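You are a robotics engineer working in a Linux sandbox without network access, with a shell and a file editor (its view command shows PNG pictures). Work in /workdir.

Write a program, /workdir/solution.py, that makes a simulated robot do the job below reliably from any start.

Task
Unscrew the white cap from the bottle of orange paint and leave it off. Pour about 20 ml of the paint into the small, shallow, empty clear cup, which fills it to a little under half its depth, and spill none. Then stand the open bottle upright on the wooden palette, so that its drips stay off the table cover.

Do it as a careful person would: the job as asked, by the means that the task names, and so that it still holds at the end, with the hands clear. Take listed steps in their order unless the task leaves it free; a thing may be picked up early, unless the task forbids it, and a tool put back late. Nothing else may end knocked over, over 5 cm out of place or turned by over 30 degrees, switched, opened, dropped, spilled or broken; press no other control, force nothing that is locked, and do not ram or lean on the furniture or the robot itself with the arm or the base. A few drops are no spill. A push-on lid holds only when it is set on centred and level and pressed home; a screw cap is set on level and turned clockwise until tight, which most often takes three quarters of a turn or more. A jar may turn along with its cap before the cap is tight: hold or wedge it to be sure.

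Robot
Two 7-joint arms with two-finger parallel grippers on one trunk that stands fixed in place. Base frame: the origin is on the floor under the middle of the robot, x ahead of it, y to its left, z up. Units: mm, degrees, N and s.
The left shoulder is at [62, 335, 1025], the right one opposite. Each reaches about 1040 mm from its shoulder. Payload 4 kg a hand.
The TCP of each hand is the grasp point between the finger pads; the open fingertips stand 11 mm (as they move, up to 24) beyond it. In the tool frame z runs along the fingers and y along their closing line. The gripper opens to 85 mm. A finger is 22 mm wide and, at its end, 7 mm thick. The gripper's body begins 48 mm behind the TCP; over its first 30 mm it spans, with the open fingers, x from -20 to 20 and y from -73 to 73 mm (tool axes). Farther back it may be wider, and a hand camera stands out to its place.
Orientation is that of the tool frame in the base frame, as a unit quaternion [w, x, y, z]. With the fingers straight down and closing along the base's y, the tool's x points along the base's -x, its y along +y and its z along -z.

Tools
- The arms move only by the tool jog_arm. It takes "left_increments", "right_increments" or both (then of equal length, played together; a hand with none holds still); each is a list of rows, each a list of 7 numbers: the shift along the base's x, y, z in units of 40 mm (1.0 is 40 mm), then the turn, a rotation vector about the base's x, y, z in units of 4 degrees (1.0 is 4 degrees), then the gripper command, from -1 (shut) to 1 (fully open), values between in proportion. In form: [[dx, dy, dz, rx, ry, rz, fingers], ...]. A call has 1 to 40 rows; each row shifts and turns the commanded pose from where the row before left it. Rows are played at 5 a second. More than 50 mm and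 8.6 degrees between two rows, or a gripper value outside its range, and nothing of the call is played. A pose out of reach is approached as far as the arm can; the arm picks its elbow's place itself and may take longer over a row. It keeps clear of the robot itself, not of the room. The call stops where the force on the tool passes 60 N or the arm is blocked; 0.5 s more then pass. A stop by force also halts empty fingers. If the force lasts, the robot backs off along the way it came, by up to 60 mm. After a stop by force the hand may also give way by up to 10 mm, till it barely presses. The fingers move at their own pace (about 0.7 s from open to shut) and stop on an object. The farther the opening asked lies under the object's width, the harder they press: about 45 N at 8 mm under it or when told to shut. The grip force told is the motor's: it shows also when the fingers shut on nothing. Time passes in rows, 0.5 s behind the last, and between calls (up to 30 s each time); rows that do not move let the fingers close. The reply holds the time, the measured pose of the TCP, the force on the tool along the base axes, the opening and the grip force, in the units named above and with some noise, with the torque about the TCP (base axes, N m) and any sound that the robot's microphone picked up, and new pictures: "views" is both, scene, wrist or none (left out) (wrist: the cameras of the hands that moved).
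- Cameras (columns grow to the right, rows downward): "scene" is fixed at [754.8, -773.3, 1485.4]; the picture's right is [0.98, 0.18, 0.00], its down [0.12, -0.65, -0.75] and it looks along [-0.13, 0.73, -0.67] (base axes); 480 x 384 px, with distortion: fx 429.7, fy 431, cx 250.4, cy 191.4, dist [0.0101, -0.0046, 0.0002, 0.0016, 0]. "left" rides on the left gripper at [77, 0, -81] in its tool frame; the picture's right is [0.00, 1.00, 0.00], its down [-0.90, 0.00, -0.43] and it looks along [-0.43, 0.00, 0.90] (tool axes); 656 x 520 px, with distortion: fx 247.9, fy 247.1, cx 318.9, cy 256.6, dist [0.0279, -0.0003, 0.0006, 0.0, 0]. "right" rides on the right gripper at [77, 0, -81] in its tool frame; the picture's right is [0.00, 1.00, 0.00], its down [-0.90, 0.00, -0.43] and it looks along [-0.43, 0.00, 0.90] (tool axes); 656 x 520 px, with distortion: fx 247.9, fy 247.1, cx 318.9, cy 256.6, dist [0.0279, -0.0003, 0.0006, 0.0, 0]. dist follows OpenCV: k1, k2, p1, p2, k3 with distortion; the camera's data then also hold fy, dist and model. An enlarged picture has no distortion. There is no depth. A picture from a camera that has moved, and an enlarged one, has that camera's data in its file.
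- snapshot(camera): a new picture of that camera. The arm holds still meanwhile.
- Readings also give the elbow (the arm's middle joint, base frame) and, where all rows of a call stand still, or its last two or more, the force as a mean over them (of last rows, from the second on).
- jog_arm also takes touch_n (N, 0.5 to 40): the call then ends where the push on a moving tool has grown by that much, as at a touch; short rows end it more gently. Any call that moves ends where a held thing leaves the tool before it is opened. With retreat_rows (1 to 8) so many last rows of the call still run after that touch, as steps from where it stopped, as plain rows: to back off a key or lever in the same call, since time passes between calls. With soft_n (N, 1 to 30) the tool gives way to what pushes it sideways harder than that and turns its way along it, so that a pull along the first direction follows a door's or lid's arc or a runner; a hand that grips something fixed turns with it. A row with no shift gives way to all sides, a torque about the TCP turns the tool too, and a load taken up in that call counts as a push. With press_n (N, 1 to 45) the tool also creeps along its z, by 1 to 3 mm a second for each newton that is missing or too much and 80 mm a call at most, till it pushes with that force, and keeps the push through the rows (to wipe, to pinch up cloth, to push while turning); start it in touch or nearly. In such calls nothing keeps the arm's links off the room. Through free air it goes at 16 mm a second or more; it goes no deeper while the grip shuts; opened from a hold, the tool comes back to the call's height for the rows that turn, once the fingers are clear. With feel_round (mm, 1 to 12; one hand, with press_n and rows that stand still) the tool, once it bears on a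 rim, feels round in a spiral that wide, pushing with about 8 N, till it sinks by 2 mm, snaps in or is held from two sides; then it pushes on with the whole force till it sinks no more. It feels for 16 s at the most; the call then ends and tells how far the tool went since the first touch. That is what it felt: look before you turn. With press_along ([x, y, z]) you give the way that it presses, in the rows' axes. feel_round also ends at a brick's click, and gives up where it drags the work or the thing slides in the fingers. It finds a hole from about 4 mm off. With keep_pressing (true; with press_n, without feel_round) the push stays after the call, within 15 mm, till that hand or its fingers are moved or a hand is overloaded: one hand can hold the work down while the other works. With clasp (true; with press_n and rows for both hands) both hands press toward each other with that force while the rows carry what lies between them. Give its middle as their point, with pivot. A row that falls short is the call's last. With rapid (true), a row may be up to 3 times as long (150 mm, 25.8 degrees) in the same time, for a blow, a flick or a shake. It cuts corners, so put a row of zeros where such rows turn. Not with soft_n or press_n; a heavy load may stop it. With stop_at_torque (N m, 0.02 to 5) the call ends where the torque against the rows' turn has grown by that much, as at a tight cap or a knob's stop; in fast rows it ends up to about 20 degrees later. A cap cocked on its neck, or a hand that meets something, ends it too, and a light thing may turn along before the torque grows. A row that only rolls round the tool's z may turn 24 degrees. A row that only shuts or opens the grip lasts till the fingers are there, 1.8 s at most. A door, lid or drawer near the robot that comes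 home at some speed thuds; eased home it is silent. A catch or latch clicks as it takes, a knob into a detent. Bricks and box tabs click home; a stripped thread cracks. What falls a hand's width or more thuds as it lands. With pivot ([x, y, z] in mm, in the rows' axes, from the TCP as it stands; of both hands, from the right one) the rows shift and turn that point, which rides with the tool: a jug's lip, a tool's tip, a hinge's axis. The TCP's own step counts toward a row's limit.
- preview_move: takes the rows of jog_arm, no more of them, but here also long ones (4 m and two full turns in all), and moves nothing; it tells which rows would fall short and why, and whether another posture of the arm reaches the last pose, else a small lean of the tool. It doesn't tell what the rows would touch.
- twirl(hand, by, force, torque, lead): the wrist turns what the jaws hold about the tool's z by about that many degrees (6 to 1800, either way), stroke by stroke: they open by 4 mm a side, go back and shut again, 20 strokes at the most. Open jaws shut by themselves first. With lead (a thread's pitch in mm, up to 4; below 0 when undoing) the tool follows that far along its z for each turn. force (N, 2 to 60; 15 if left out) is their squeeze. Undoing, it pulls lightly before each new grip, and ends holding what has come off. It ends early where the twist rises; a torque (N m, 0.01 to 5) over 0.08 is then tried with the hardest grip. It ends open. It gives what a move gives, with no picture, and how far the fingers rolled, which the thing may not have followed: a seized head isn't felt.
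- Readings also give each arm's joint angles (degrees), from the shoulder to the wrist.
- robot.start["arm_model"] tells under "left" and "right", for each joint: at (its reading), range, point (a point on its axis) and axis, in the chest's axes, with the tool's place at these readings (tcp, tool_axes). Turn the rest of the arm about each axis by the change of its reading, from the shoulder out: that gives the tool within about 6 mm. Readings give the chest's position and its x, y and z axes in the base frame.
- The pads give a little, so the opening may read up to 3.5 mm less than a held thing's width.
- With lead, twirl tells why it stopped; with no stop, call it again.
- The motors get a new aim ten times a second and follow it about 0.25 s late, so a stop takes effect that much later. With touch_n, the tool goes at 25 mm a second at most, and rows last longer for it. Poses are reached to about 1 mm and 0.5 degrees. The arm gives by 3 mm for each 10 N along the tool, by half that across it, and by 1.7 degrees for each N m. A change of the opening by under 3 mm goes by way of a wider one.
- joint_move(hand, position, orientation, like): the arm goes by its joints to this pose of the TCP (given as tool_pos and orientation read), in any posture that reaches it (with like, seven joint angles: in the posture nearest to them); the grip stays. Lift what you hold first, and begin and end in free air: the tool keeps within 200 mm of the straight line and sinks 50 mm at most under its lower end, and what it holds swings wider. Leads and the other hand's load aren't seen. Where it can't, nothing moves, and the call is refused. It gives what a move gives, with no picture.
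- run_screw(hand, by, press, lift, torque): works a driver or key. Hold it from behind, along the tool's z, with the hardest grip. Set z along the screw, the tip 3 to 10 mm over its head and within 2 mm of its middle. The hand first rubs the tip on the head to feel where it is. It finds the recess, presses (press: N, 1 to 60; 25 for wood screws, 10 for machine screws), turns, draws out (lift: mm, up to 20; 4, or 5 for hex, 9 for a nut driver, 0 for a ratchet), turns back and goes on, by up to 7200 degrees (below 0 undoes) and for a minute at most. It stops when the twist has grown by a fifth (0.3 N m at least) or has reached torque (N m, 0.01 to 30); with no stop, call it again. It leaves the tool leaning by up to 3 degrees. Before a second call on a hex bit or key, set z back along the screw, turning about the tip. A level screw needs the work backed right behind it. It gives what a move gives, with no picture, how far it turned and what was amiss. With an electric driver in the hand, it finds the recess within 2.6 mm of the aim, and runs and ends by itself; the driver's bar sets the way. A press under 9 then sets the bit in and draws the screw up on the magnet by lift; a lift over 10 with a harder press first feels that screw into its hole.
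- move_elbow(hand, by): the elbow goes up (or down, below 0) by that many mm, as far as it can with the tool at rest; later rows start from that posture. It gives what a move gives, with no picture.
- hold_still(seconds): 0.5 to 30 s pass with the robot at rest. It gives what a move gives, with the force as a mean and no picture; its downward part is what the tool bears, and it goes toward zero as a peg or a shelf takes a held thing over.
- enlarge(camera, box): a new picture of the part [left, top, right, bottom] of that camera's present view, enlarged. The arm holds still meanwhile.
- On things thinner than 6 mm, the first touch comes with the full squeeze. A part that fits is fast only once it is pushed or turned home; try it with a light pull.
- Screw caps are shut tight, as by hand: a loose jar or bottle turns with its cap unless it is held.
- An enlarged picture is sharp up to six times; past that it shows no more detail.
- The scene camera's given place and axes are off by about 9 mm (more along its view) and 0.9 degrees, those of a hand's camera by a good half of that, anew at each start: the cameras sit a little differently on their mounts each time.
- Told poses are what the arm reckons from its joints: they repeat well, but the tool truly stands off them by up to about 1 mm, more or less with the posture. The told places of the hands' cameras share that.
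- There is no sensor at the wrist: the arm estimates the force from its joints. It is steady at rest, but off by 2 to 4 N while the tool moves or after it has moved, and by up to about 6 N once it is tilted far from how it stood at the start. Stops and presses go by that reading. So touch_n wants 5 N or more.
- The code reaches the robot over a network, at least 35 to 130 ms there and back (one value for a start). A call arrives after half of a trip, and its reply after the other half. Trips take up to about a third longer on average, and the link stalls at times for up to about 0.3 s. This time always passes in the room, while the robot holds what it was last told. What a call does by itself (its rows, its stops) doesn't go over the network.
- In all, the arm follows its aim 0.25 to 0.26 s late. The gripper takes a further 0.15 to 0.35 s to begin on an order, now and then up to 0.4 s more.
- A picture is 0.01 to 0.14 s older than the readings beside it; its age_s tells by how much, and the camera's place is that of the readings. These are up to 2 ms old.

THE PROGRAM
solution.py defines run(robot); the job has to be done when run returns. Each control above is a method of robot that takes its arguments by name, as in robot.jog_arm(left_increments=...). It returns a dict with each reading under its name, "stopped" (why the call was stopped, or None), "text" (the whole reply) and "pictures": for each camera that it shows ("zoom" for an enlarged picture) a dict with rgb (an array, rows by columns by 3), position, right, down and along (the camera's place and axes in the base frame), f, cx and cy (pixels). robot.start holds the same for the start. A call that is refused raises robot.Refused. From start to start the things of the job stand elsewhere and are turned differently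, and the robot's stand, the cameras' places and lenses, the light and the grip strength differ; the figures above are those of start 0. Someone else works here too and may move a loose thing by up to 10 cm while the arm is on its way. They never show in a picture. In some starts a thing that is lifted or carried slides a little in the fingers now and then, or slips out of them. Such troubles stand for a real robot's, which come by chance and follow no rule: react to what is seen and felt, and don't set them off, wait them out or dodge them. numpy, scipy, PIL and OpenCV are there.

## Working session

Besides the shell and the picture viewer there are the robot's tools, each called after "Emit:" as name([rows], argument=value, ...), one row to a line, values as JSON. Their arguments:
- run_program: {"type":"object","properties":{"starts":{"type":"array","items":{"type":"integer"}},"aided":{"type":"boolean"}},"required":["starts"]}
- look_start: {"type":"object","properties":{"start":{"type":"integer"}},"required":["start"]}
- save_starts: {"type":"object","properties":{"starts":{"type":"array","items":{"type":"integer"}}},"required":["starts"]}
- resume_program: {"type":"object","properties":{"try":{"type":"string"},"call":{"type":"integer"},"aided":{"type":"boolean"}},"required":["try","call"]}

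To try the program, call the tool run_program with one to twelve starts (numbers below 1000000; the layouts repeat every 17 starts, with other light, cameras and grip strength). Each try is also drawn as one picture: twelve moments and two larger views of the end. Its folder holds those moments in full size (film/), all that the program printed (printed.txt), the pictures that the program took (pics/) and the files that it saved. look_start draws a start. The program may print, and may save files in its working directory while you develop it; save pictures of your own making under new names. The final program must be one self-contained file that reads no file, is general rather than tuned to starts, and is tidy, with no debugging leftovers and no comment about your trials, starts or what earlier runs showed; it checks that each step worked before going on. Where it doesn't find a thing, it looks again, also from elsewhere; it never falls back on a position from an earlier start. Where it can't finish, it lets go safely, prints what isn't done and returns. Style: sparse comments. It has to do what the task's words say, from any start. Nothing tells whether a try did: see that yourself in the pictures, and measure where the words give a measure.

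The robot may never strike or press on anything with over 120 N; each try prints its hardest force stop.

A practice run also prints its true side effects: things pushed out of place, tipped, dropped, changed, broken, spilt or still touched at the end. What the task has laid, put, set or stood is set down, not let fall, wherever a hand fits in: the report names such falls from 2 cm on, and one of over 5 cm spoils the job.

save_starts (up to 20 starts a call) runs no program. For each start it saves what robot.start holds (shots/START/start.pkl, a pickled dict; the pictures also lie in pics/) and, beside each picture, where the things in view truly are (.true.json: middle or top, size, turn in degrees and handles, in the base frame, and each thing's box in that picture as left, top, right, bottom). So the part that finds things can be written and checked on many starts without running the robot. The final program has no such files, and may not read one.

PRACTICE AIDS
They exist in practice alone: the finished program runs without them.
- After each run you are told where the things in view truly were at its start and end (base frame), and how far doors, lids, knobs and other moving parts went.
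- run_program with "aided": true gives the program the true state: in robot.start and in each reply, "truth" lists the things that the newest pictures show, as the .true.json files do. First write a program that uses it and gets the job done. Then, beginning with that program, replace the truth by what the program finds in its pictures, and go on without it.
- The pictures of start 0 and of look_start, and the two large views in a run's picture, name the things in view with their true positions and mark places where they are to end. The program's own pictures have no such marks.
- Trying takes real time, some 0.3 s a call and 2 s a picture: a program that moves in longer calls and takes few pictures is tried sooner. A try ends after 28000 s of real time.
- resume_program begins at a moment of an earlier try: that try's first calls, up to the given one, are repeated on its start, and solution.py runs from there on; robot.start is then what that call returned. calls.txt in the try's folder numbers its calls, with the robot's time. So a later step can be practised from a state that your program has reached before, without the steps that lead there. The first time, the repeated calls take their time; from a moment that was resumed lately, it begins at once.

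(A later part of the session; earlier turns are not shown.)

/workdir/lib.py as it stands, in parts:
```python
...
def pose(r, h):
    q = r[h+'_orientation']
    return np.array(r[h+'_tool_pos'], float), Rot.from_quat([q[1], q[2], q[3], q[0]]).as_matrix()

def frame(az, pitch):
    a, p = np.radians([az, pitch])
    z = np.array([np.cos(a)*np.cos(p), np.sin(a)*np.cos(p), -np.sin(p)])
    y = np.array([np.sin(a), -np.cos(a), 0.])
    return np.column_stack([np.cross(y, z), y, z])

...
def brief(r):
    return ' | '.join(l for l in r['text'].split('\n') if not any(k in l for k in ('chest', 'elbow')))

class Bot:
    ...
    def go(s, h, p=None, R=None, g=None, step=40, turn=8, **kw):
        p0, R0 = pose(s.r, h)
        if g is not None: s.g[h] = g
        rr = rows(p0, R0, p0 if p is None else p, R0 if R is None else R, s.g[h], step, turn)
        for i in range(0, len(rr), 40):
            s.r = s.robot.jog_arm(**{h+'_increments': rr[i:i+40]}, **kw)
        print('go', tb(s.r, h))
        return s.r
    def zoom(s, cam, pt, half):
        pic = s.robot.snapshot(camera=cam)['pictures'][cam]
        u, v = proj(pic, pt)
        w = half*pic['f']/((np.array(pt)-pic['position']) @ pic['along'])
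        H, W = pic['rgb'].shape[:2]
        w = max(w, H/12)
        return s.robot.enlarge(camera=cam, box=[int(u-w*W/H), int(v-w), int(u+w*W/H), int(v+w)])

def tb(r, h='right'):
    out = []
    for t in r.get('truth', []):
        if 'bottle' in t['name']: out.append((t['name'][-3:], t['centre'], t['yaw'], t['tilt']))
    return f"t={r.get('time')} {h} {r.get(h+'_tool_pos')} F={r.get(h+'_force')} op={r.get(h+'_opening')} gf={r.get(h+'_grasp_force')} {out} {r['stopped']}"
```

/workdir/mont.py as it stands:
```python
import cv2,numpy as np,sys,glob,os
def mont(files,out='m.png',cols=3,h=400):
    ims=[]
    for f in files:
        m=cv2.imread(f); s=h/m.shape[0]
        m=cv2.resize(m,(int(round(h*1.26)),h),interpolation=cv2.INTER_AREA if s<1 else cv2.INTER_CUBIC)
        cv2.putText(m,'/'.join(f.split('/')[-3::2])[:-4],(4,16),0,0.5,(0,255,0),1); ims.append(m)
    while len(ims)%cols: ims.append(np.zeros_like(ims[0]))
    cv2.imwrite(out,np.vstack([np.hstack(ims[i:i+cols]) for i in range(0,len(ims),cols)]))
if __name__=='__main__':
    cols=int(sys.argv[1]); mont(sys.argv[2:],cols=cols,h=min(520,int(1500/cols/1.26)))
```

Emit:
run_program(starts=[2,19,16,3], aided=true)

```text
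start 2: the program ran to its end; ended at 41 s after 30 calls; force stops 0; side effects: bottle orange is still touched; picture: runs/004_start2/film.png
truly, at the start (base frame, mm): paint bottle middle [689.0, -62.0, 829.0], turned 130.0 degrees; portion cup middle [565.0, 138.0, 775.0], turned 127.0 degrees; paint palette middle [806.0, -255.0, 762.0], turned 135.0 degrees; white wine glass middle [627.0, 213.0, 835.0], turned 135.0 degrees; round brush middle [501.0, 326.0, 828.0], turned -45.0 degrees; small rinse cup middle [524.0, 303.0, 790.0], turned 135.0 degrees; bottle cap middle [689.0, -62.0, 892.0], turned 130.0 degrees
truly, at the end (base frame, mm): paint bottle middle [600.0, -101.0, 977.0], turned 128.0 degrees; portion cup middle [565.0, 138.0, 775.0], turned 127.0 degrees; paint palette middle [806.0, -255.0, 762.0], turned 135.0 degrees; bottle cap middle [599.0, -102.0, 1040.0], turned 128.0 degrees; white wine glass middle [627.0, 213.0, 835.0], turned 135.0 degrees; round brush middle [501.0, 326.0, 828.0], turned -45.0 degrees; cup lid middle [758.0, 184.0, 784.0], turned 22.0 degrees; small cup of black paint middle [758.0, 184.0, 771.0], turned 22.0 degrees; small rinse cup middle [524.0, 303.0, 790.0], turned 135.0 degrees; cup lid middle [717.0, 238.0, 789.0], turned 58.0 degrees; cup of black paint middle [717.0, 238.0, 774.0], turned 58.0 degrees; cup lid middle [969.0, -171.0, 791.0], turned 20.0 degrees; cup lid middle [891.0, 113.0, 761.0], turned 136.0 degrees; cup of mauve paint middle [969.0, -171.0, 775.0], turned 20.0 degrees; cup lid middle [941.0, 51.0, 761.0], turned 177.0 degrees; table easel middle [956.0, 195.0, 960.0], turned -44.0 degrees
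 943.0], 130.0, 0)] None
t=25.4 right [600.6, -39.4, 878.8] F=[-0.6, 1.9, -2.6] op=61.6 gf=43.8 [('tle', [601.0, -40.0, 880.0], 130.0, 0), ('cap', [601.0, -40.0, 943.0], 130.0, 0)] None
t=29.0 right [600.6, -39.4, 878.8] F=[-0.5, 2.1, -2.1] op=61.6 gf=44.0 [('tle', [601.0, -40.0, 880.0], 130.0, 0), ('cap', [601.0, -40.0, 943.0], 130.0, 0)] None
go t=29.8 right [599.9, -40.2, 878.2] F=[-0.5, 2.2, -2.3] op=61.6 gf=42.8 [('tle', [601.0, -40.0, 880.0], 130.0, 0), ('cap', [601.0, -41.0, 943.0], 130.0, 0)] None
go t=30.7 right [600.4, -100.3, 878.2] F=[0.4, 3.4, -3.3] op=61.6 gf=43.6 [('tle', [601.0, -101.0, 880.0], 130.0, 0), ('cap', [601.0, -101.0, 943.0], 130.0, 0)] None
go t=31.7 right [599.2, -39.4, 877.2] F=[-1.0, 0.7, -1.5] op=61.6 gf=43.5 [('tle', [599.0, -40.0, 877.0], 128.0, 1), ('cap', [598.0, -41.0, 940.0], 128.0, 1)] None
go t=32.6 right [600.9, -100.4, 878.1] F=[-0.2, 0.1, -1.1] op=61.6 gf=42.9 [('tle', [601.0, -102.0, 877.0], 128.0, 1), ('cap', [600.0, -102.0, 940.0], 128.0, 1)] None
go t=33.7 right [599.5, -39.8, 878.4] F=[0.1, 4.2, -2.3] op=61.6 gf=42.9 [('tle', [599.0, -41.0, 878.0], 128.0, 1), ('cap', [599.0, -42.0, 941.0], 128.0, 1)] None
go t=34.6 right [600.0, -100.9, 877.8] F=[0.6, 2.2, -3.9] op=61.6 gf=43.2 [('tle', [600.0, -102.0, 877.0], 128.0, 1), ('cap', [599.0, -102.0, 940.0], 128.0, 1)] None
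go t=35.8 right [600.8, -39.5, 979.0] F=[-1.0, 0.9, -3.3] op=61.6 gf=43.0 [('tle', [600.0, -40.0, 978.0], 128.0, 1), ('cap', [600.0, -41.0, 1041.0], 128.0, 1)] None
go t=36.6 right [599.7, -40.0, 976.8] F=[-0.3, 0.4, -3.4] op=61.6 gf=43.5 [('tle', [600.0, -41.0, 976.0], 128.0, 1), ('cap', [599.0, -42.0, 1039.0], 128.0, 1)] None
go t=37.5 right [599.8, -99.8, 978.6] F=[-1.5, 3.4, -1.7] op=61.6 gf=42.8 [('tle', [600.0, -101.0, 978.0], 128.0, 1), ('cap', [599.0, -102.0, 1041.0], 128.0, 1)] None
go t=38.6 right [600.0, -39.9, 977.8] F=[2.1, -0.2, -0.7] op=61.6 gf=43.1 [('tle', [600.0, -41.0, 977.0], 128.0, 1), ('cap', [599.0, -42.0, 1040.0], 128.0, 1)] None
go t=39.5 right [599.9, -100.5, 978.0] F=[-1.2, 2.4, -3.4] op=61.6 gf=43.1 [('tle', [600.0, -102.0, 977.0], 128.0, 1), ('cap', [599.0, -102.0, 1040.0], 128.0, 1)] None
go t=40.5 right [599.9, -39.1, 978.3] F=[-0.6, 1.3, -3.6] op=61.6 gf=43.4 [('tle', [600.0, -40.0, 978.0], 128.0, 1), ('cap', [599.0, -41.0, 1041.0], 128.0, 1)] None
go t=41.5 right [599.9, -100.7, 977.8] F=[-1.8, 2.2, -3.8] op=61.6 gf=42.8 [('tle', [600.0, -101.0, 977.0], 128.0, 1), ('cap', [599.0, -102.0, 1040.0], 128.0, 1)] None

start 19: the program ran to its end; ended at 45 s after 30 calls; force stops 0; side effects: bottle orange is still touched; picture: runs/004_start19/film.png
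truly, at the start (base frame, mm): paint bottle middle [689.0, -62.0, 829.0], turned 130.0 degrees; portion cup middle [565.0, 138.0, 775.0], turned 127.0 degrees; paint palette middle [806.0, -255.0, 762.0], turned 135.0 degrees; white wine glass middle [627.0, 213.0, 835.0], turned 135.0 degrees; round brush middle [501.0, 326.0, 828.0], turned -45.0 degrees; small rinse cup middle [524.0, 303.0, 790.0], turned 135.0 degrees; bottle cap middle [689.0, -62.0, 892.0], turned 130.0 degrees; cup lid middle [717.0, 238.0, 789.0], turned 58.0 degrees; cup of black paint middle [717.0, 238.0, 774.0], turned 58.0 degrees; cup lid middle [758.0, 184.0, 784.0], turned 22.0 degrees; small cup of black paint middle [758.0, 184.0, 771.0], turned 22.0 degrees
truly, at the end (base frame, mm): paint bottle middle [600.0, -98.0, 979.0], turned 130.0 degrees; portion cup middle [565.0, 138.0, 775.0], turned 127.0 degrees; paint palette middle [806.0, -255.0, 762.0], turned 135.0 degrees; bottle cap middle [601.0, -98.0, 1042.0], turned 130.0 degrees; white wine glass middle [627.0, 213.0, 835.0], turned 135.0 degrees; round brush middle [501.0, 326.0, 828.0], turned -45.0 degrees; small rinse cup middle [524.0, 303.0, 790.0], turned 135.0 degrees; cup lid middle [758.0, 184.0, 784.0], turned 22.0 degrees; small cup of black paint middle [758.0, 184.0, 771.0], turned 22.0 degrees; cup lid middle [717.0, 238.0, 789.0], turned 58.0 degrees; cup of black paint middle [717.0, 238.0, 774.0], turned 58.0 degrees; cup lid middle [891.0, 113.0, 761.0], turned 136.0 degrees; cup lid middle [969.0, -171.0, 791.0], turned 20.0 degrees; cup of mauve paint middle [969.0, -171.0, 775.0], turned 20.0 degrees; cup lid middle [941.0, 51.0, 761.0], turned 177.0 degrees; table easel middle [956.0, 195.0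, 960.0], turned -44.0 degrees
40.0, 941.0], 130.0, 0)] None
t=25.7 right [600.0, -40.5, 877.8] F=[-2.1, 2.5, -4.2] op=61.6 gf=44.2 [('tle', [600.0, -40.0, 878.0], 130.0, 0), ('cap', [601.0, -40.0, 941.0], 130.0, 0)] None
t=29.3 right [600.0, -40.5, 877.8] F=[-1.8, 1.8, -5.0] op=61.6 gf=44.3 [('tle', [600.0, -40.0, 878.0], 130.0, 0), ('cap', [601.0, -40.0, 941.0], 130.0, 0)] None
go t=30.1 right [600.0, -40.5, 877.8] F=[-1.8, 1.5, -4.9] op=61.6 gf=44.0 [('tle', [600.0, -40.0, 878.0], 130.0, 0), ('cap', [601.0, -40.0, 941.0], 130.0, 0)] None
go t=31.0 right [599.9, -99.6, 877.6] F=[-2.0, 2.8, -4.5] op=61.6 gf=44.1 [('tle', [600.0, -99.0, 878.0], 131.0, 0), ('cap', [600.0, -100.0, 941.0], 131.0, 0)] None
go t=32.0 right [600.9, -40.3, 878.5] F=[-5.0, 1.2, -3.4] op=61.6 gf=44.5 [('tle', [601.0, -40.0, 879.0], 130.0, 0), ('cap', [602.0, -40.0, 942.0], 130.0, 0)] None
go t=33.0 right [599.5, -99.8, 878.5] F=[-2.5, 3.1, -3.7] op=61.6 gf=44.3 [('tle', [600.0, -99.0, 879.0], 131.0, 1), ('cap', [600.0, -100.0, 942.0], 131.0, 1)] None
go t=33.9 right [600.2, -40.3, 877.5] F=[-2.2, 1.4, -3.0] op=61.6 gf=43.9 [('tle', [600.0, -40.0, 878.0], 130.0, 0), ('cap', [601.0, -40.0, 941.0], 130.0, 0)] None
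go t=35.1 right [599.8, -99.7, 878.1] F=[-2.6, 2.1, -3.8] op=61.6 gf=44.3 [('tle', [600.0, -99.0, 878.0], 130.0, 0), ('cap', [600.0, -99.0, 942.0], 130.0, 0)] None
go t=37.0 right [600.2, -40.8, 977.6] F=[-2.9, 1.7, -3.8] op=61.6 gf=44.2 [('tle', [600.0, -41.0, 978.0], 130.0, 0), ('cap', [601.0, -40.0, 1041.0], 130.0, 0)] None
go t=38.5 right [600.1, -39.4, 978.3] F=[-2.1, 1.8, -4.6] op=61.6 gf=43.9 [('tle', [600.0, -39.0, 979.0], 130.0, 0), ('cap', [600.0, -39.0, 1042.0], 130.0, 0)] None
go t=39.5 right [600.1, -100.3, 978.4] F=[-2.0, 2.1, -2.7] op=61.6 gf=44.3 [('tle', [600.0, -100.0, 979.0], 130.0, 0), ('cap', [601.0, -100.0, 1042.0], 130.0, 0)] None
go t=40.6 right [599.5, -39.8, 977.8] F=[-2.5, 0.8, -3.4] op=61.6 gf=44.6 [('tle', [600.0, -39.0, 978.0], 130.0, 1), ('cap', [600.0, -40.0, 1041.0], 130.0, 1)] None
go t=41.6 right [599.5, -100.4, 978.1] F=[-2.6, 2.0, -3.5] op=61.6 gf=43.7 [('tle', [600.0, -100.0, 979.0], 130.0, 0), ('cap', [600.0, -100.0, 1042.0], 130.0, 0)] None
go t=43.3 right [600.5, -40.4, 977.9] F=[-1.8, -0.1, -4.0] op=61.6 gf=44.7 [('tle', [601.0, -40.0, 978.0], 130.0, 0), ('cap', [601.0, -40.0, 1042.0], 130.0, 0)] None
go t=45.0 right [600.1, -98.3, 978.2] F=[-2.2, 2.1, -2.9] op=61.6 gf=44.4 [('tle', [600.0, -98.0, 979.0], 130.0, 0), ('cap', [601.0, -98.0, 1042.0], 130.0, 0)] None

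start 16: the program ran to its end; ended at 44 s after 30 calls; force stops 2, the hardest at 60 N; side effects: bottle orange is still touched; bottle orange/cap is still touched; picture: runs/004_start16/film.png
truly, at the start (base frame, mm): paint bottle middle [691.0, -71.0, 829.0], turned -158.0 degrees; portion cup middle [610.0, 69.0, 775.0], turned 84.0 degrees; paint palette middle [806.0, -255.0, 762.0], turned 135.0 degrees; round brush middle [501.0, 326.0, 828.0], turned -45.0 degrees; white wine glass middle [627.0, 213.0, 835.0], turned 135.0 degrees; small rinse cup middle [524.0, 303.0, 790.0], turned 135.0 degrees; bottle cap middle [691.0, -71.0, 892.0], turned -158.0 degrees; cup lid middle [717.0, 238.0, 789.0], turned 58.0 degrees; cup of black paint middle [717.0, 238.0, 774.0], turned 58.0 degrees; cup lid middle [758.0, 184.0, 784.0], turned 22.0 degrees
truly, at the end (base frame, mm): paint bottle middle [605.0, -98.0, 919.0], turned -150.0 degrees; portion cup middle [610.0, 69.0, 775.0], turned 84.0 degrees; paint palette middle [806.0, -255.0, 762.0], turned 135.0 degrees; bottle cap middle [607.0, -96.0, 982.0], turned -150.0 degrees; round brush middle [501.0, 326.0, 828.0], turned -45.0 degrees; white wine glass middle [627.0, 213.0, 835.0], turned 135.0 degrees; small rinse cup middle [524.0, 303.0, 790.0], turned 135.0 degrees; cup lid middle [758.0, 184.0, 784.0], turned 22.0 degrees; small cup of black paint middle [758.0, 184.0, 771.0], turned 22.0 degrees; cup lid middle [717.0, 238.0, 789.0], turned 58.0 degrees; cup of black paint middle [717.0, 238.0, 774.0], turned 58.0 degrees; cup lid middle [969.0, -171.0, 791.0], turned 20.0 degrees; cup lid middle [891.0, 113.0, 761.0], turned 136.0 degrees; cup of mauve paint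 middle [969.0, -171.0, 775.0], turned 20.0 degrees; cup lid middle [941.0, 51.0, 761.0], turned 177.0 degrees; table easel middle [956.0, 195.0, 960.0], turned -44.0 degrees
1.0, -38.0, 892.0], -151.0, 0)] None
go t=31.2 right [602.9, -42.6, 887.2] F=[12.4, -6.7, 42.1] op=49.8 gf=36.2 [('tle', [610.0, -38.0, 829.0], -151.0, 0), ('cap', [610.0, -38.0, 892.0], -151.0, 0)] None
go t=32.5 right [591.1, -87.6, 888.1] F=[4.2, -0.9, 7.4] op=48.6 gf=32.6 [('tle', [598.0, -83.0, 829.0], -148.0, 0), ('cap', [598.0, -83.0, 892.0], -148.0, 0)] stopped in row 2 (right hand): the force on the tool passed its limit at 60 N (the readings are from after the stop); the commanded pose is now the measured one
go t=33.5 right [599.9, -44.1, 888.5] F=[4.1, -8.4, 22.6] op=48.6 gf=32.3 [('tle', [607.0, -41.0, 830.0], -150.0, 1), ('cap', [607.0, -39.0, 893.0], -150.0, 1)] None
go t=34.5 right [597.1, -91.3, 888.0] F=[6.7, 8.7, 38.6] op=48.6 gf=32.6 [('tle', [604.0, -86.0, 829.0], -149.0, 0), ('cap', [604.0, -86.0, 892.0], -149.0, 0)] None
go t=35.4 right [605.9, -52.9, 889.3] F=[2.5, -14.8, 51.7] op=48.6 gf=32.8 [('tle', [612.0, -53.0, 831.0], -152.0, 5), ('cap', [614.0, -48.0, 894.0], -152.0, 5)] None
go t=36.7 right [597.5, -85.9, 887.9] F=[2.0, 0.6, 5.6] op=48.6 gf=32.5 [('tle', [604.0, -81.0, 829.0], -148.0, 0), ('cap', [604.0, -81.0, 892.0], -148.0, 0)] stopped in row 2 (right hand): the force on the tool passed its limit at 60 N (the readings are from after the stop); the commanded pose is now the measured one
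go t=37.9 right [599.4, -40.2, 977.2] F=[4.4, -0.7, -0.1] op=48.6 gf=32.3 [('tle', [605.0, -37.0, 918.0], -150.0, 2), ('cap', [607.0, -35.0, 981.0], -150.0, 2)] None
go t=38.7 right [600.3, -40.2, 977.7] F=[3.4, -1.9, 0.3] op=48.6 gf=32.7 [('tle', [606.0, -37.0, 919.0], -150.0, 2), ('cap', [608.0, -35.0, 982.0], -150.0, 2)] None
go t=39.6 right [599.6, -100.2, 978.2] F=[4.8, -0.9, 0.9] op=48.6 gf=32.6 [('tle', [605.0, -97.0, 919.0], -150.0, 2), ('cap', [607.0, -95.0, 982.0], -150.0, 2)] None
go t=40.8 right [600.2, -39.5, 978.0] F=[4.2, -2.3, 2.4] op=48.6 gf=32.5 [('tle', [606.0, -36.0, 919.0], -150.0, 2), ('cap', [607.0, -34.0, 982.0], -150.0, 2)] None
go t=41.8 right [600.1, -99.9, 978.3] F=[4.9, 0.7, 0.1] op=48.6 gf=33.0 [('tle', [606.0, -97.0, 919.0], -150.0, 2), ('cap', [607.0, -95.0, 982.0], -150.0, 2)] None
go t=42.7 right [600.1, -39.5, 977.5] F=[4.5, -2.1, 0.5] op=48.6 gf=32.7 [('tle', [606.0, -36.0, 919.0], -150.0, 2), ('cap', [607.0, -34.0, 982.0], -150.0, 2)] None
go t=43.7 right [599.4, -100.9, 977.9] F=[5.0, -1.3, 0.4] op=48.6 gf=32.7 [('tle', [605.0, -98.0, 919.0], -150.0, 3), ('cap', [607.0, -96.0, 982.0], -150.0, 3)] None

start 3: the program ran to its end; ended at 43 s after 30 calls; force stops 0; side effects: bottle orange is still touched; picture: runs/004_start3/film.png
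truly, at the start (base frame, mm): paint bottle middle [655.0, -54.0, 829.0], turned 134.0 degrees; portion cup middle [567.0, 136.0, 775.0], turned -127.0 degrees; paint palette middle [774.0, -308.0, 762.0], turned -44.0 degrees; round brush middle [501.0, 326.0, 828.0], turned -45.0 degrees; white wine glass middle [627.0, 213.0, 835.0], turned 135.0 degrees; small rinse cup middle [524.0, 303.0, 790.0], turned 135.0 degrees; bottle cap middle [655.0, -54.0, 892.0], turned 134.0 degrees; cup lid middle [717.0, 238.0, 789.0], turned 58.0 degrees; cup of black paint middle [717.0, 238.0, 774.0], turned 58.0 degrees
truly, at the end (base frame, mm): paint bottle middle [599.0, -101.0, 979.0], turned 135.0 degrees; portion cup middle [567.0, 136.0, 775.0], turned -127.0 degrees; paint palette middle [774.0, -308.0, 762.0], turned -44.0 degrees; bottle cap middle [599.0, -100.0, 1042.0], turned 135.0 degrees; round brush middle [501.0, 326.0, 828.0], turned -45.0 degrees; white wine glass middle [627.0, 213.0, 835.0], turned 135.0 degrees; small rinse cup middle [524.0, 303.0, 790.0], turned 135.0 degrees; small cup of black paint middle [758.0, 184.0, 771.0], turned 22.0 degrees; cup of black paint middle [717.0, 238.0, 774.0], turned 58.0 degrees; cup lid middle [969.0, -171.0, 791.0], turned 20.0 degrees; cup lid middle [891.0, 113.0, 761.0], turned 136.0 degrees; cup of mauve paint middle [969.0, -171.0, 775.0], turned 20.0 degrees; cup lid middle [941.0, 51.0, 761.0], turned 177.0 degrees; table easel middle [956.0, 195.0, 960.0], turned -44.0 degrees
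.0], 135.0, 0)] None
t=26.3 right [600.2, -40.3, 878.3] F=[-1.4, 1.0, -5.1] op=61.5 gf=46.8 [('tle', [600.0, -40.0, 879.0], 135.0, 0), ('cap', [600.0, -40.0, 942.0], 135.0, 0)] None
t=29.9 right [600.2, -40.3, 878.3] F=[-1.6, 0.8, -4.6] op=61.5 gf=46.9 [('tle', [600.0, -40.0, 879.0], 135.0, 0), ('cap', [600.0, -40.0, 942.0], 135.0, 0)] None
go t=30.8 right [600.8, -39.3, 877.7] F=[-1.4, 1.0, -5.2] op=61.5 gf=47.1 [('tle', [600.0, -39.0, 878.0], 135.0, 0), ('cap', [601.0, -39.0, 942.0], 135.0, 0)] None
go t=31.8 right [599.3, -100.5, 878.0] F=[-1.8, 0.4, -3.5] op=61.5 gf=47.1 [('tle', [599.0, -101.0, 879.0], 135.0, 0), ('cap', [598.0, -101.0, 942.0], 135.0, 0)] None
go t=32.8 right [599.9, -39.8, 877.6] F=[-1.5, 1.1, -3.9] op=61.5 gf=46.8 [('tle', [600.0, -40.0, 878.0], 135.0, 0), ('cap', [599.0, -40.0, 942.0], 135.0, 0)] None
go t=33.9 right [599.7, -100.5, 877.8] F=[-1.7, 0.5, -4.1] op=61.5 gf=47.0 [('tle', [599.0, -100.0, 879.0], 136.0, 0), ('cap', [599.0, -100.0, 942.0], 136.0, 0)] None
go t=34.9 right [600.4, -40.0, 878.5] F=[-1.8, 1.4, -3.8] op=61.5 gf=47.0 [('tle', [600.0, -40.0, 879.0], 135.0, 0), ('cap', [600.0, -40.0, 942.0], 135.0, 0)] None
go t=36.2 right [600.0, -100.1, 877.7] F=[-2.3, 1.3, -4.0] op=61.5 gf=46.7 [('tle', [600.0, -100.0, 879.0], 135.0, 0), ('cap', [600.0, -100.0, 942.0], 135.0, 0)] None
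go t=37.4 right [600.0, -38.5, 978.8] F=[-1.9, 1.3, -4.4] op=61.5 gf=46.8 [('tle', [599.0, -39.0, 979.0], 135.0, 0), ('cap', [599.0, -39.0, 1043.0], 135.0, 0)] None
go t=38.3 right [600.4, -41.6, 977.7] F=[-1.1, 1.2, -3.9] op=61.5 gf=46.4 [('tle', [600.0, -42.0, 978.0], 135.0, 0), ('cap', [599.0, -42.0, 1042.0], 135.0, 0)] None
go t=39.3 right [599.9, -100.3, 977.8] F=[-2.7, 2.0, -3.6] op=61.5 gf=46.7 [('tle', [599.0, -101.0, 978.0], 135.0, 0), ('cap', [599.0, -100.0, 1042.0], 135.0, 0)] None
go t=40.3 right [599.7, -38.6, 977.4] F=[-1.8, 0.7, -2.8] op=61.5 gf=46.9 [('tle', [599.0, -39.0, 978.0], 135.0, 0), ('cap', [599.0, -39.0, 1041.0], 135.0, 0)] None
go t=41.4 right [600.2, -101.5, 979.5] F=[-2.5, 0.4, -3.5] op=61.5 gf=46.9 [('tle', [600.0, -102.0, 980.0], 135.0, 0), ('cap', [600.0, -102.0, 1043.0], 135.0, 0)] None
go t=42.4 right [600.0, -38.6, 976.9] F=[-1.2, 2.3, -4.4] op=61.5 gf=46.8 [('tle', [599.0, -39.0, 977.0], 135.0, 0), ('cap', [599.0, -38.0, 1041.0], 135.0, 0)] None
go t=43.4 right [599.6, -100.5, 978.5] F=[-2.6, 1.8, -4.0] op=61.5 gf=46.8 [('tle', [599.0, -101.0, 979.0], 135.0, 0), ('cap', [599.0, -100.0, 1042.0], 135.0, 0)] None
```

```bash
cd /workdir; head -16 runs/004_start16/printed.txt | cut -c1-250; echo;  head -14 runs/004_start2/printed.txt | cut -c1-250
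```

```text
go t=5.5 right [623.0, -128.8, 973.5] F=[2.9, -1.9, 3.5] op=85.1 gf=0.1 [('tle', [691.0, -71.0, 829.0], -158.0, 0), ('cap', [691.0, -71.0, 892.0], -158.0, 0)] None
go t=6.9 right [621.9, -127.4, 843.3] F=[4.2, 0.2, 5.0] op=85.1 gf=0.0 [('tle', [691.0, -71.0, 829.0], -158.0, 0), ('cap', [691.0, -71.0, 892.0], -158.0, 0)] None
go t=8.5 right [691.4, -70.2, 827.8] F=[1.0, -0.3, 4.8] op=85.1 gf=0.1 [('tle', [691.0, -71.0, 829.0], -158.0, 0), ('cap', [691.0, -71.0, 892.0], -158.0, 0)] None
go t=10.4 right [690.9, -70.6, 828.0] F=[1.6, 0.0, 4.3] op=60.4 gf=37.1 [('tle', [691.0, -71.0, 829.0], -158.0, 0), ('cap', [691.0, -71.0, 892.0], -158.0, 0)] None
go t=11.1 right [691.0, -70.9, 837.2] F=[3.5, -0.4, -0.7] op=60.4 gf=37.6 [('tle', [691.0, -72.0, 838.0], -158.0, 0), ('cap', [691.0, -72.0, 901.0], -158.0, 0)] None
go t=12.1 right [691.4, -71.1, 850.3] F=[4.8, 0.5, 4.3] op=60.4 gf=37.7 [('tle', [693.0, -71.0, 829.0], -155.0, 0), ('cap', [693.0, -71.0, 892.0], -155.0, 0)] None
go t=13.4 right [691.2, -70.5, 856.5] F=[4.4, -0.1, 0.0] op=60.4 gf=37.2 [('tle', [692.0, -71.0, 835.0], -154.0, 0), ('cap', [692.0, -71.0, 898.0], -154.0, 0)] None
go t=14.1 right [690.4, -71.0, 867.5] F=[3.2, -1.6, 0.7] op=60.4 gf=37.1 [('tle', [692.0, -71.0, 846.0], -154.0, 0), ('cap', [692.0, -71.0, 909.0], -154.0, 0)] None
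go t=14.9 right [690.5, -71.0, 878.2] F=[4.2, -0.5, -0.5] op=60.4 gf=37.2 [('tle', [692.0, -71.0, 857.0], -154.0, 0), ('cap', [692.0, -71.0, 920.0], -154.0, 0)] None
go t=15.7 right [669.0, -63.9, 877.9] F=[5.4, -1.4, 2.9] op=60.4 gf=37.3 [('tle', [670.0, -64.0, 857.0], -154.0, 0), ('cap', [670.0, -64.0, 920.0], -154.0, 0)] None
go t=16.6 right [645.4, -55.1, 878.6] F=[6.9, -0.3, 0.7] op=60.4 gf=37.0 [('tle', [647.0, -55.0, 857.0], -154.0, 0), ('cap', [647.0, -55.0, 920.0], -154.0, 0)] None
go t=18.4 right [623.3, -48.3, 886.8] F=[2.8, -2.4, 13.7] op=50.2 gf=37.3 [('tle', [631.0, -44.0, 829.0], -151.0, 0), ('cap', [631.0, -44.0, 892.0], -151.0, 0)] None
go t=19.7 right [604.1, -43.0, 887.1] F=[11.6, -3.1, 28.2] op=49.8 gf=36.2 [('tle', [612.0, -38.0, 829.0], -151.0, 0), ('cap', [611.0, -38.0, 892.0], -151.0, 0)] None
t=23.3 right [603.9, -43.0, 887.1] F=[11.1, -3.3, 28.0] op=49.8 gf=36.3 [('tle', [611.0, -38.0, 829.0], -151.0, 0), ('cap', [611.0, -38.0, 892.0], -151.0, 0)] None
t=26.8 right [603.6, -42.9, 887.1] F=[10.3, -3.6, 28.2] op=49.8 gf=36.3 [('tle', [611.0, -38.0, 829.0], -151.0, 0), ('cap', [611.0, -38.0, 892.0], -151.0, 0)] None
t=30.4 right [603.4, -42.8, 887.1] F=[9.9, -3.8, 28.4] op=49.8 gf=36.7 [('tle', [611.0, -38.0, 829.0], -151.0, 0), ('cap', [611.0, -38.0, 892.0], -151.0, 0)] None

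go t=6.3 right [620.9, -119.2, 974.0] F=[-1.7, 1.5, 1.7] op=85.2 gf=0.0 [('tle', [689.0, -62.0, 829.0], 130.0, 0), ('cap', [689.0, -62.0, 892.0], 130.0, 0)] None
go t=7.7 right [621.1, -119.1, 843.3] F=[-1.3, 2.5, -0.1] op=85.2 gf=0.0 [('tle', [689.0, -62.0, 829.0], 130.0, 0), ('cap', [689.0, -62.0, 892.0], 130.0, 0)] None
go t=9.3 right [688.9, -61.5, 827.3] F=[-0.7, 1.7, 0.1] op=85.2 gf=0.0 [('tle', [689.0, -62.0, 829.0], 130.0, 0), ('cap', [689.0, -62.0, 892.0], 130.0, 0)] None
go t=11.3 right [689.6, -61.7, 827.6] F=[-0.6, 1.8, 1.6] op=61.6 gf=43.0 [('tle', [690.0, -62.0, 829.0], 130.0, 0), ('cap', [690.0, -62.0, 892.0], 130.0, 0)] None
go t=12.1 right [688.3, -61.9, 837.1] F=[-1.5, 0.0, -3.1] op=61.6 gf=43.2 [('tle', [689.0, -62.0, 838.0], 130.0, 0), ('cap', [689.0, -62.0, 902.0], 130.0, 0)] None
go t=12.8 right [688.9, -62.9, 849.1] F=[-0.1, 3.1, -3.4] op=61.6 gf=42.9 [('tle', [689.0, -63.0, 851.0], 130.0, 0), ('cap', [690.0, -63.0, 914.0], 130.0, 0)] None
go t=13.6 right [689.8, -61.7, 857.3] F=[0.4, 2.5, -4.0] op=61.6 gf=43.4 [('tle', [690.0, -62.0, 859.0], 130.0, 0), ('cap', [691.0, -62.0, 922.0], 130.0, 0)] None
go t=14.5 right [688.7, -62.0, 868.5] F=[-2.2, 2.7, -3.3] op=61.6 gf=43.0 [('tle', [689.0, -62.0, 870.0], 130.0, 0), ('cap', [689.0, -63.0, 933.0], 130.0, 0)] None
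go t=15.2 right [688.4, -62.1, 878.2] F=[-2.5, 2.1, -2.8] op=61.6 gf=43.3 [('tle', [689.0, -62.0, 880.0], 130.0, 0), ('cap', [689.0, -62.0, 943.0], 130.0, 0)] None
go t=16.0 right [667.4, -55.5, 877.6] F=[-1.8, 1.2, -0.3] op=61.6 gf=43.5 [('tle', [668.0, -56.0, 879.0], 130.0, 0), ('cap', [668.0, -56.0, 942.0], 130.0, 0)] None
go t=16.8 right [644.8, -51.9, 877.6] F=[-0.1, 2.2, -2.2] op=61.6 gf=43.0 [('tle', [646.0, -52.0, 879.0], 130.0, 0), ('cap', [646.0, -52.0, 942.0], 130.0, 0)] None
go t=17.6 right [621.6, -46.1, 877.6] F=[0.5, 1.6, -1.4] op=61.6 gf=42.9 [('tle', [622.0, -46.0, 879.0], 130.0, 0), ('cap', [622.0, -47.0, 942.0], 130.0, 0)] None
go t=18.4 right [600.3, -39.1, 878.6] F=[-0.5, 1.1, -3.1] op=61.6 gf=43.1 [('tle', [601.0, -39.0, 880.0], 130.0, 0), ('cap', [601.0, -39.0, 943.0], 130.0, 0)] None
t=21.9 right [600.7, -39.4, 878.8] F=[-1.1, 1.4, -2.6] op=61.6 gf=42.8 [('tle', [601.0, -40.0, 880.0], 130.0, 0), ('cap', [601.0, -40.0, 943.0], 130.0, 0)] None
```

```bash
cd /workdir; cat > solution.py <<'E'
import sys; sys.path.insert(0, '/workdir')
from lib import *

def run(robot):
    T = {t['name']: t for t in robot.start['truth']}
    b = Bot(robot)
    B = np.array(T['paint bottle']['centre']); B[2] = 760+68
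    R = frame(45, 10)
    b.go('right', B - 90*R[:, 2] + [0, 0, 130], R)
    b.go('right', B - 90*R[:, 2], R)
    b.go('right', B, R, step=20)
    b.go('right', g=-1)
    b.go('right', B + [0, 0, 15], R, step=20)
    U = np.array([600, -40, 760+68.])
    b.go('right', U + [0, 0, 15], R)
    b.go('right', U, R)
    cap = U + [0, 0, 892-828]
    RL = frame(45+180-30, 90)
    b.go('left', cap + [0, 0, 120], RL)
    b.go('left', cap + [0, 0, 10], RL, g=0.55, step=20, views='both')
    b.zoom('scene', cap, 120)
    for i in range(5):
        r = robot.twirl(hand='left', by=-360, force=40, lead=-3, torque=2); print(brief(r))
        b.r = r
        b.zoom('scene', cap, 120)
        print(tb(robot.snapshot(camera='right')))
        if r['left_grasp_force'] > 5: break
    b.g['left'] = -1
    b.go('left', pose(b.r, 'left')[0] + [0, 0, 30], step=10, views='both')
    b.go('left', pose(b.r, 'left')[0] + [-77, 0, 60], views='both')
    b.zoom('left', cap, 50)
    b.zoom('scene', cap, 120)
    robot.snapshot(camera='right')
E
```

```text
(no output)
```

Emit:
run_program(starts=[19], aided=true)

```text
start 19: the program ran to its end; ended at 33 s after 23 calls; force stops 0; side effects: bottle orange is still touched; bottle orange/cap is still touched; picture: runs/005_start19/film.png
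truly, at the start (base frame, mm): paint bottle middle [689.0, -62.0, 829.0], turned 130.0 degrees; portion cup middle [565.0, 138.0, 775.0], turned 127.0 degrees; paint palette middle [806.0, -255.0, 762.0], turned 135.0 degrees; white wine glass middle [627.0, 213.0, 835.0], turned 135.0 degrees; round brush middle [501.0, 326.0, 828.0], turned -45.0 degrees; small rinse cup middle [524.0, 303.0, 790.0], turned 135.0 degrees; bottle cap middle [689.0, -62.0, 892.0], turned 130.0 degrees; cup lid middle [717.0, 238.0, 789.0], turned 58.0 degrees; cup of black paint middle [717.0, 238.0, 774.0], turned 58.0 degrees; cup lid middle [758.0, 184.0, 784.0], turned 22.0 degrees; small cup of black paint middle [758.0, 184.0, 771.0], turned 22.0 degrees
truly, at the end (base frame, mm): paint bottle middle [600.0, -39.0, 829.0], turned 130.0 degrees; portion cup middle [565.0, 138.0, 775.0], turned 127.0 degrees; paint palette middle [806.0, -255.0, 762.0], turned 135.0 degrees; bottle cap middle [523.0, -38.0, 991.0], turned 70.0 degrees; white wine glass middle [627.0, 213.0, 835.0], turned 135.0 degrees; cup lid middle [758.0, 184.0, 784.0], turned 22.0 degrees; small cup of black paint middle [758.0, 184.0, 771.0], turned 22.0 degrees; cup lid middle [717.0, 238.0, 789.0], turned 58.0 degrees; cup of black paint middle [717.0, 238.0, 774.0], turned 58.0 degrees; cup lid middle [891.0, 113.0, 761.0], turned 136.0 degrees; small rinse cup middle [524.0, 303.0, 790.0], turned 135.0 degrees; cup lid middle [941.0, 51.0, 761.0], turned 177.0 degrees; round brush middle [501.0, 326.0, 828.0], turned -45.0 degrees; cup lid middle [969.0, -171.0, 791.0], turned 20.0 degrees; cup of mauve paint middle [969.0, -171.0, 775.0], turned 20.0 degrees; cup lid middle [997.0, 3.0, 761.0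], turned -119.0 degrees
0.1 [('tle', [689.0, -62.0, 829.0], 130.0, 0), ('cap', [689.0, -62.0, 892.0], 130.0, 0)] None
go t=7.0 right [626.0, -125.2, 843.6] F=[-3.9, 0.1, 0.2] op=85.2 gf=0.0 [('tle', [689.0, -62.0, 829.0], 130.0, 0), ('cap', [689.0, -62.0, 892.0], 130.0, 0)] None
go t=8.7 right [689.1, -61.7, 828.1] F=[-1.9, 2.2, -1.0] op=85.2 gf=0.0 [('tle', [689.0, -62.0, 829.0], 130.0, 0), ('cap', [689.0, -62.0, 892.0], 130.0, 0)] None
go t=10.9 right [689.1, -62.1, 828.2] F=[-2.2, 1.2, 0.3] op=61.6 gf=44.3 [('tle', [690.0, -61.0, 829.0], 130.0, 0), ('cap', [689.0, -61.0, 892.0], 130.0, 0)] None
go t=11.7 right [688.6, -61.9, 842.3] F=[-3.6, 1.1, -4.7] op=61.6 gf=44.3 [('tle', [689.0, -61.0, 843.0], 130.0, 0), ('cap', [689.0, -61.0, 906.0], 130.0, 0)] None
go t=12.8 right [600.9, -40.5, 843.8] F=[-3.0, 1.0, -3.7] op=61.6 gf=44.6 [('tle', [601.0, -40.0, 845.0], 130.0, 0), ('cap', [601.0, -40.0, 908.0], 130.0, 0)] None
go t=13.6 right [599.8, -39.5, 828.5] F=[-1.8, 2.8, -3.2] op=61.6 gf=44.9 [('tle', [600.0, -39.0, 829.0], 131.0, 0), ('cap', [600.0, -39.0, 892.0], 131.0, 0)] None
go t=15.7 left [599.9, -40.4, 1012.3] F=[0.5, 0.8, -0.1] op=85.2 gf=0.0 [('tle', [600.0, -39.0, 829.0], 131.0, 0), ('cap', [600.0, -39.0, 892.0], 131.0, 0)] None
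go t=17.5 left [600.1, -39.2, 902.1] F=[0.1, 0.0, 1.4] op=66.5 gf=0.1 [('tle', [600.0, -39.0, 829.0], 131.0, 0), ('cap', [600.0, -39.0, 892.0], 131.0, 0)] None
time: 30.1 | left_tool_pos: [599.7, -38.4, 910.3] | left_orientation: [0.001, 0.384, 0.923, 0.0] | left_force: [0.8, -0.3, -0.8] | left_torque: [0.0, 0.01, -0.06] | left_opening: 48.8 | left_grasp_force: 44.5 | left_joint angles: [45.0, 56.1, 32.3, 45.4, -26.4, 83.7, -157.3] | right_tool_pos: [599.7, -39.5, 828.4] | right_orientation: [-0.247, 0.708, 0.293, 0.593] | right_force: [-1.9, 0.4, -3.1] | right_torque: [-0.18, -0.35, -0.08] | right_opening: 61.6 | right_grasp_force: 44.6 | right_joint angles: [-35.4, 108.9, -73.7, 121.6, 13.5, -44.7, 95.5] | fingers rolled: -300.0 | strokes: 2 | stopped: it has come off its thread and is still held
t=None right None F=None op=None gf=None [('tle', [600.0, -39.0, 829.0], 130.0, 0), ('cap', [600.0, -39.0, 900.0], 70.0, 0)] None
go t=31.4 left [599.8, -38.5, 939.7] F=[0.5, 0.7, -0.9] op=48.8 gf=44.4 [('tle', [600.0, -39.0, 829.0], 130.0, 0), ('cap', [600.0, -39.0, 930.0], 70.0, 0)] None
go t=32.8 left [522.0, -38.1, 1000.7] F=[-0.5, -0.4, -0.6] op=48.8 gf=44.3 [('tle', [600.0, -39.0, 829.0], 130.0, 0), ('cap', [522.0, -38.0, 991.0], 70.0, 0)] None
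```

```bash
cd /workdir; d=runs/005_start19/pics; ls $d | grep png; cat runs/005_start19/calls.txt; python3 mont.py 3 $(ls $d/*.png | tail -n +4 | grep -v scene)
```

```text
000_left.png
000_right.png
000_scene.png
012_left.png
012_scene.png
013_scene.png
014_zoom.png
017_scene.png
018_zoom.png
019_right.png
020_left.png
020_scene.png
021_left.png
021_scene.png
022_left.png
023_zoom.png
024_scene.png
025_zoom.png
026_right.png
1 1.1 s hold_still
2 5.6 s jog_arm
3 7.0 s jog_arm
4 8.7 s jog_arm
5 10.9 s jog_arm
6 11.7 s jog_arm
7 12.8 s jog_arm
8 13.6 s jog_arm
9 15.7 s jog_arm
10 17.5 s jog_arm
11 17.6 s snapshot
12 17.7 s enlarge
13 30.1 s twirl
14 30.1 s snapshot
15 30.2 s enlarge
16 30.3 s snapshot
17 31.4 s jog_arm
18 32.8 s jog_arm
19 32.9 s snapshot
20 32.9 s enlarge
21 33.0 s snapshot
22 33.1 s enlarge
23 33.1 s snapshot
```

View /workdir/m.png

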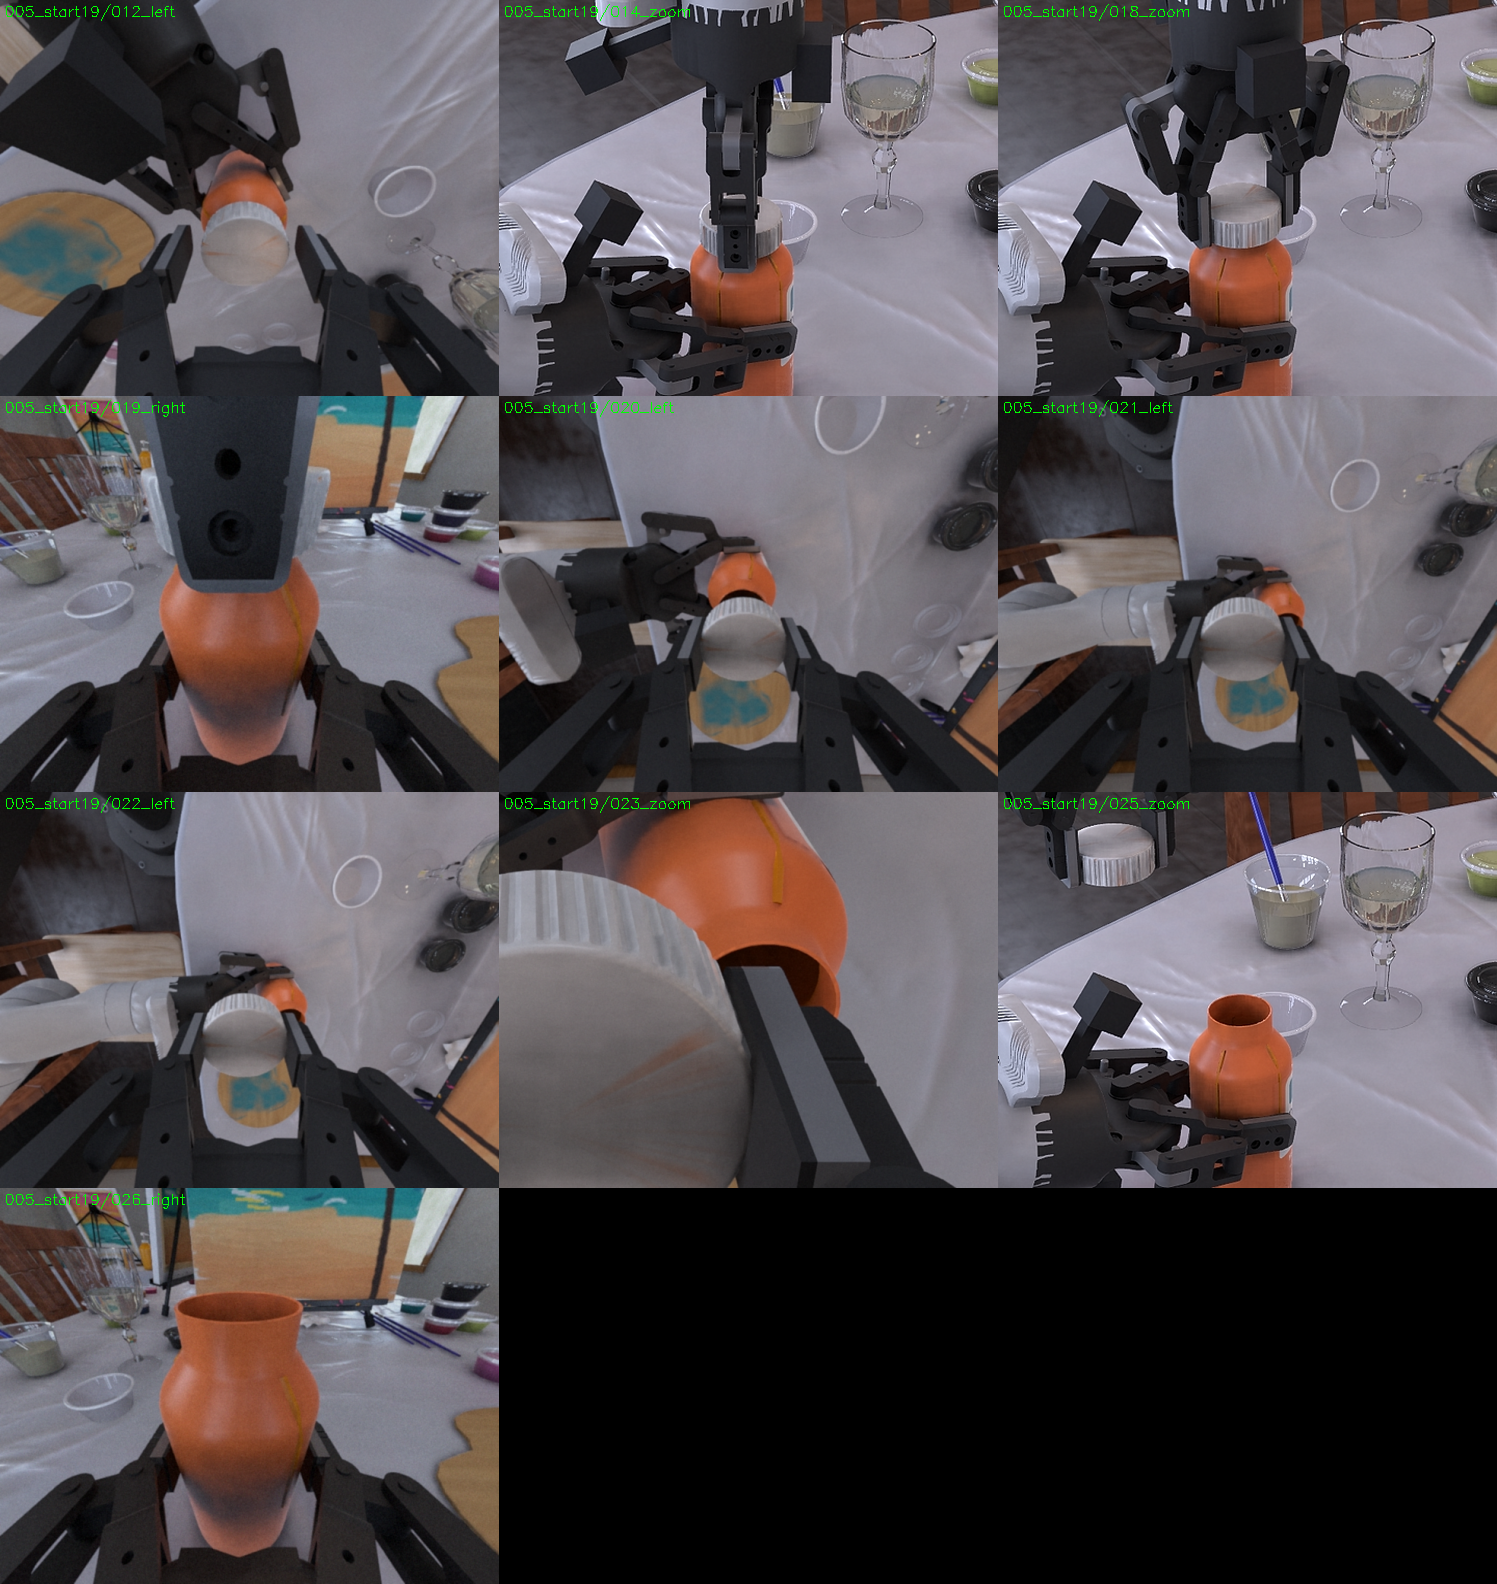

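```bash
cd /workdir; cat > solution.py <<'E'
import sys; sys.path.insert(0, '/workdir')
from lib import *

def run(robot):
    b = Bot(robot)
    b.g['right'] = -1; b.g['left'] = -1
    p, RL = pose(b.r, 'left')
    b.go('left', [430, 90, 1000], RL)
    b.go('left', [430, 90, 800], RL)
    b.go('left', [430, 90, 770], RL, touch_n=6)
    b.go('left', g=1)
    b.go('left', [430, 90, 1000], RL)
    RL = frame(0, 90)@Rot.from_euler('z', 180, degrees=True).as_matrix()
    b.go('left', [677, -40, 990], RL)
    b.zoom('left', [600, -40, 880], 40)
    C = np.array([565, 138, 760.])
    b.go('left', [480, 200, 1040], RL)
    cam = np.array([375, 215, 1010.])
    RL2 = frame(-22, 100)@Rot.from_euler('z', 180, degrees=True).as_matrix()
    RL2 = frame(-22, 85)@Rot.from_euler('z', 180, degrees=True).as_matrix()
    b.go('left', cam - RL2 @ [77, 0, -81], RL2, views='both')
    b.zoom('left', C + [0, 0, 30], 60)
E
```

```text
(no output)
```

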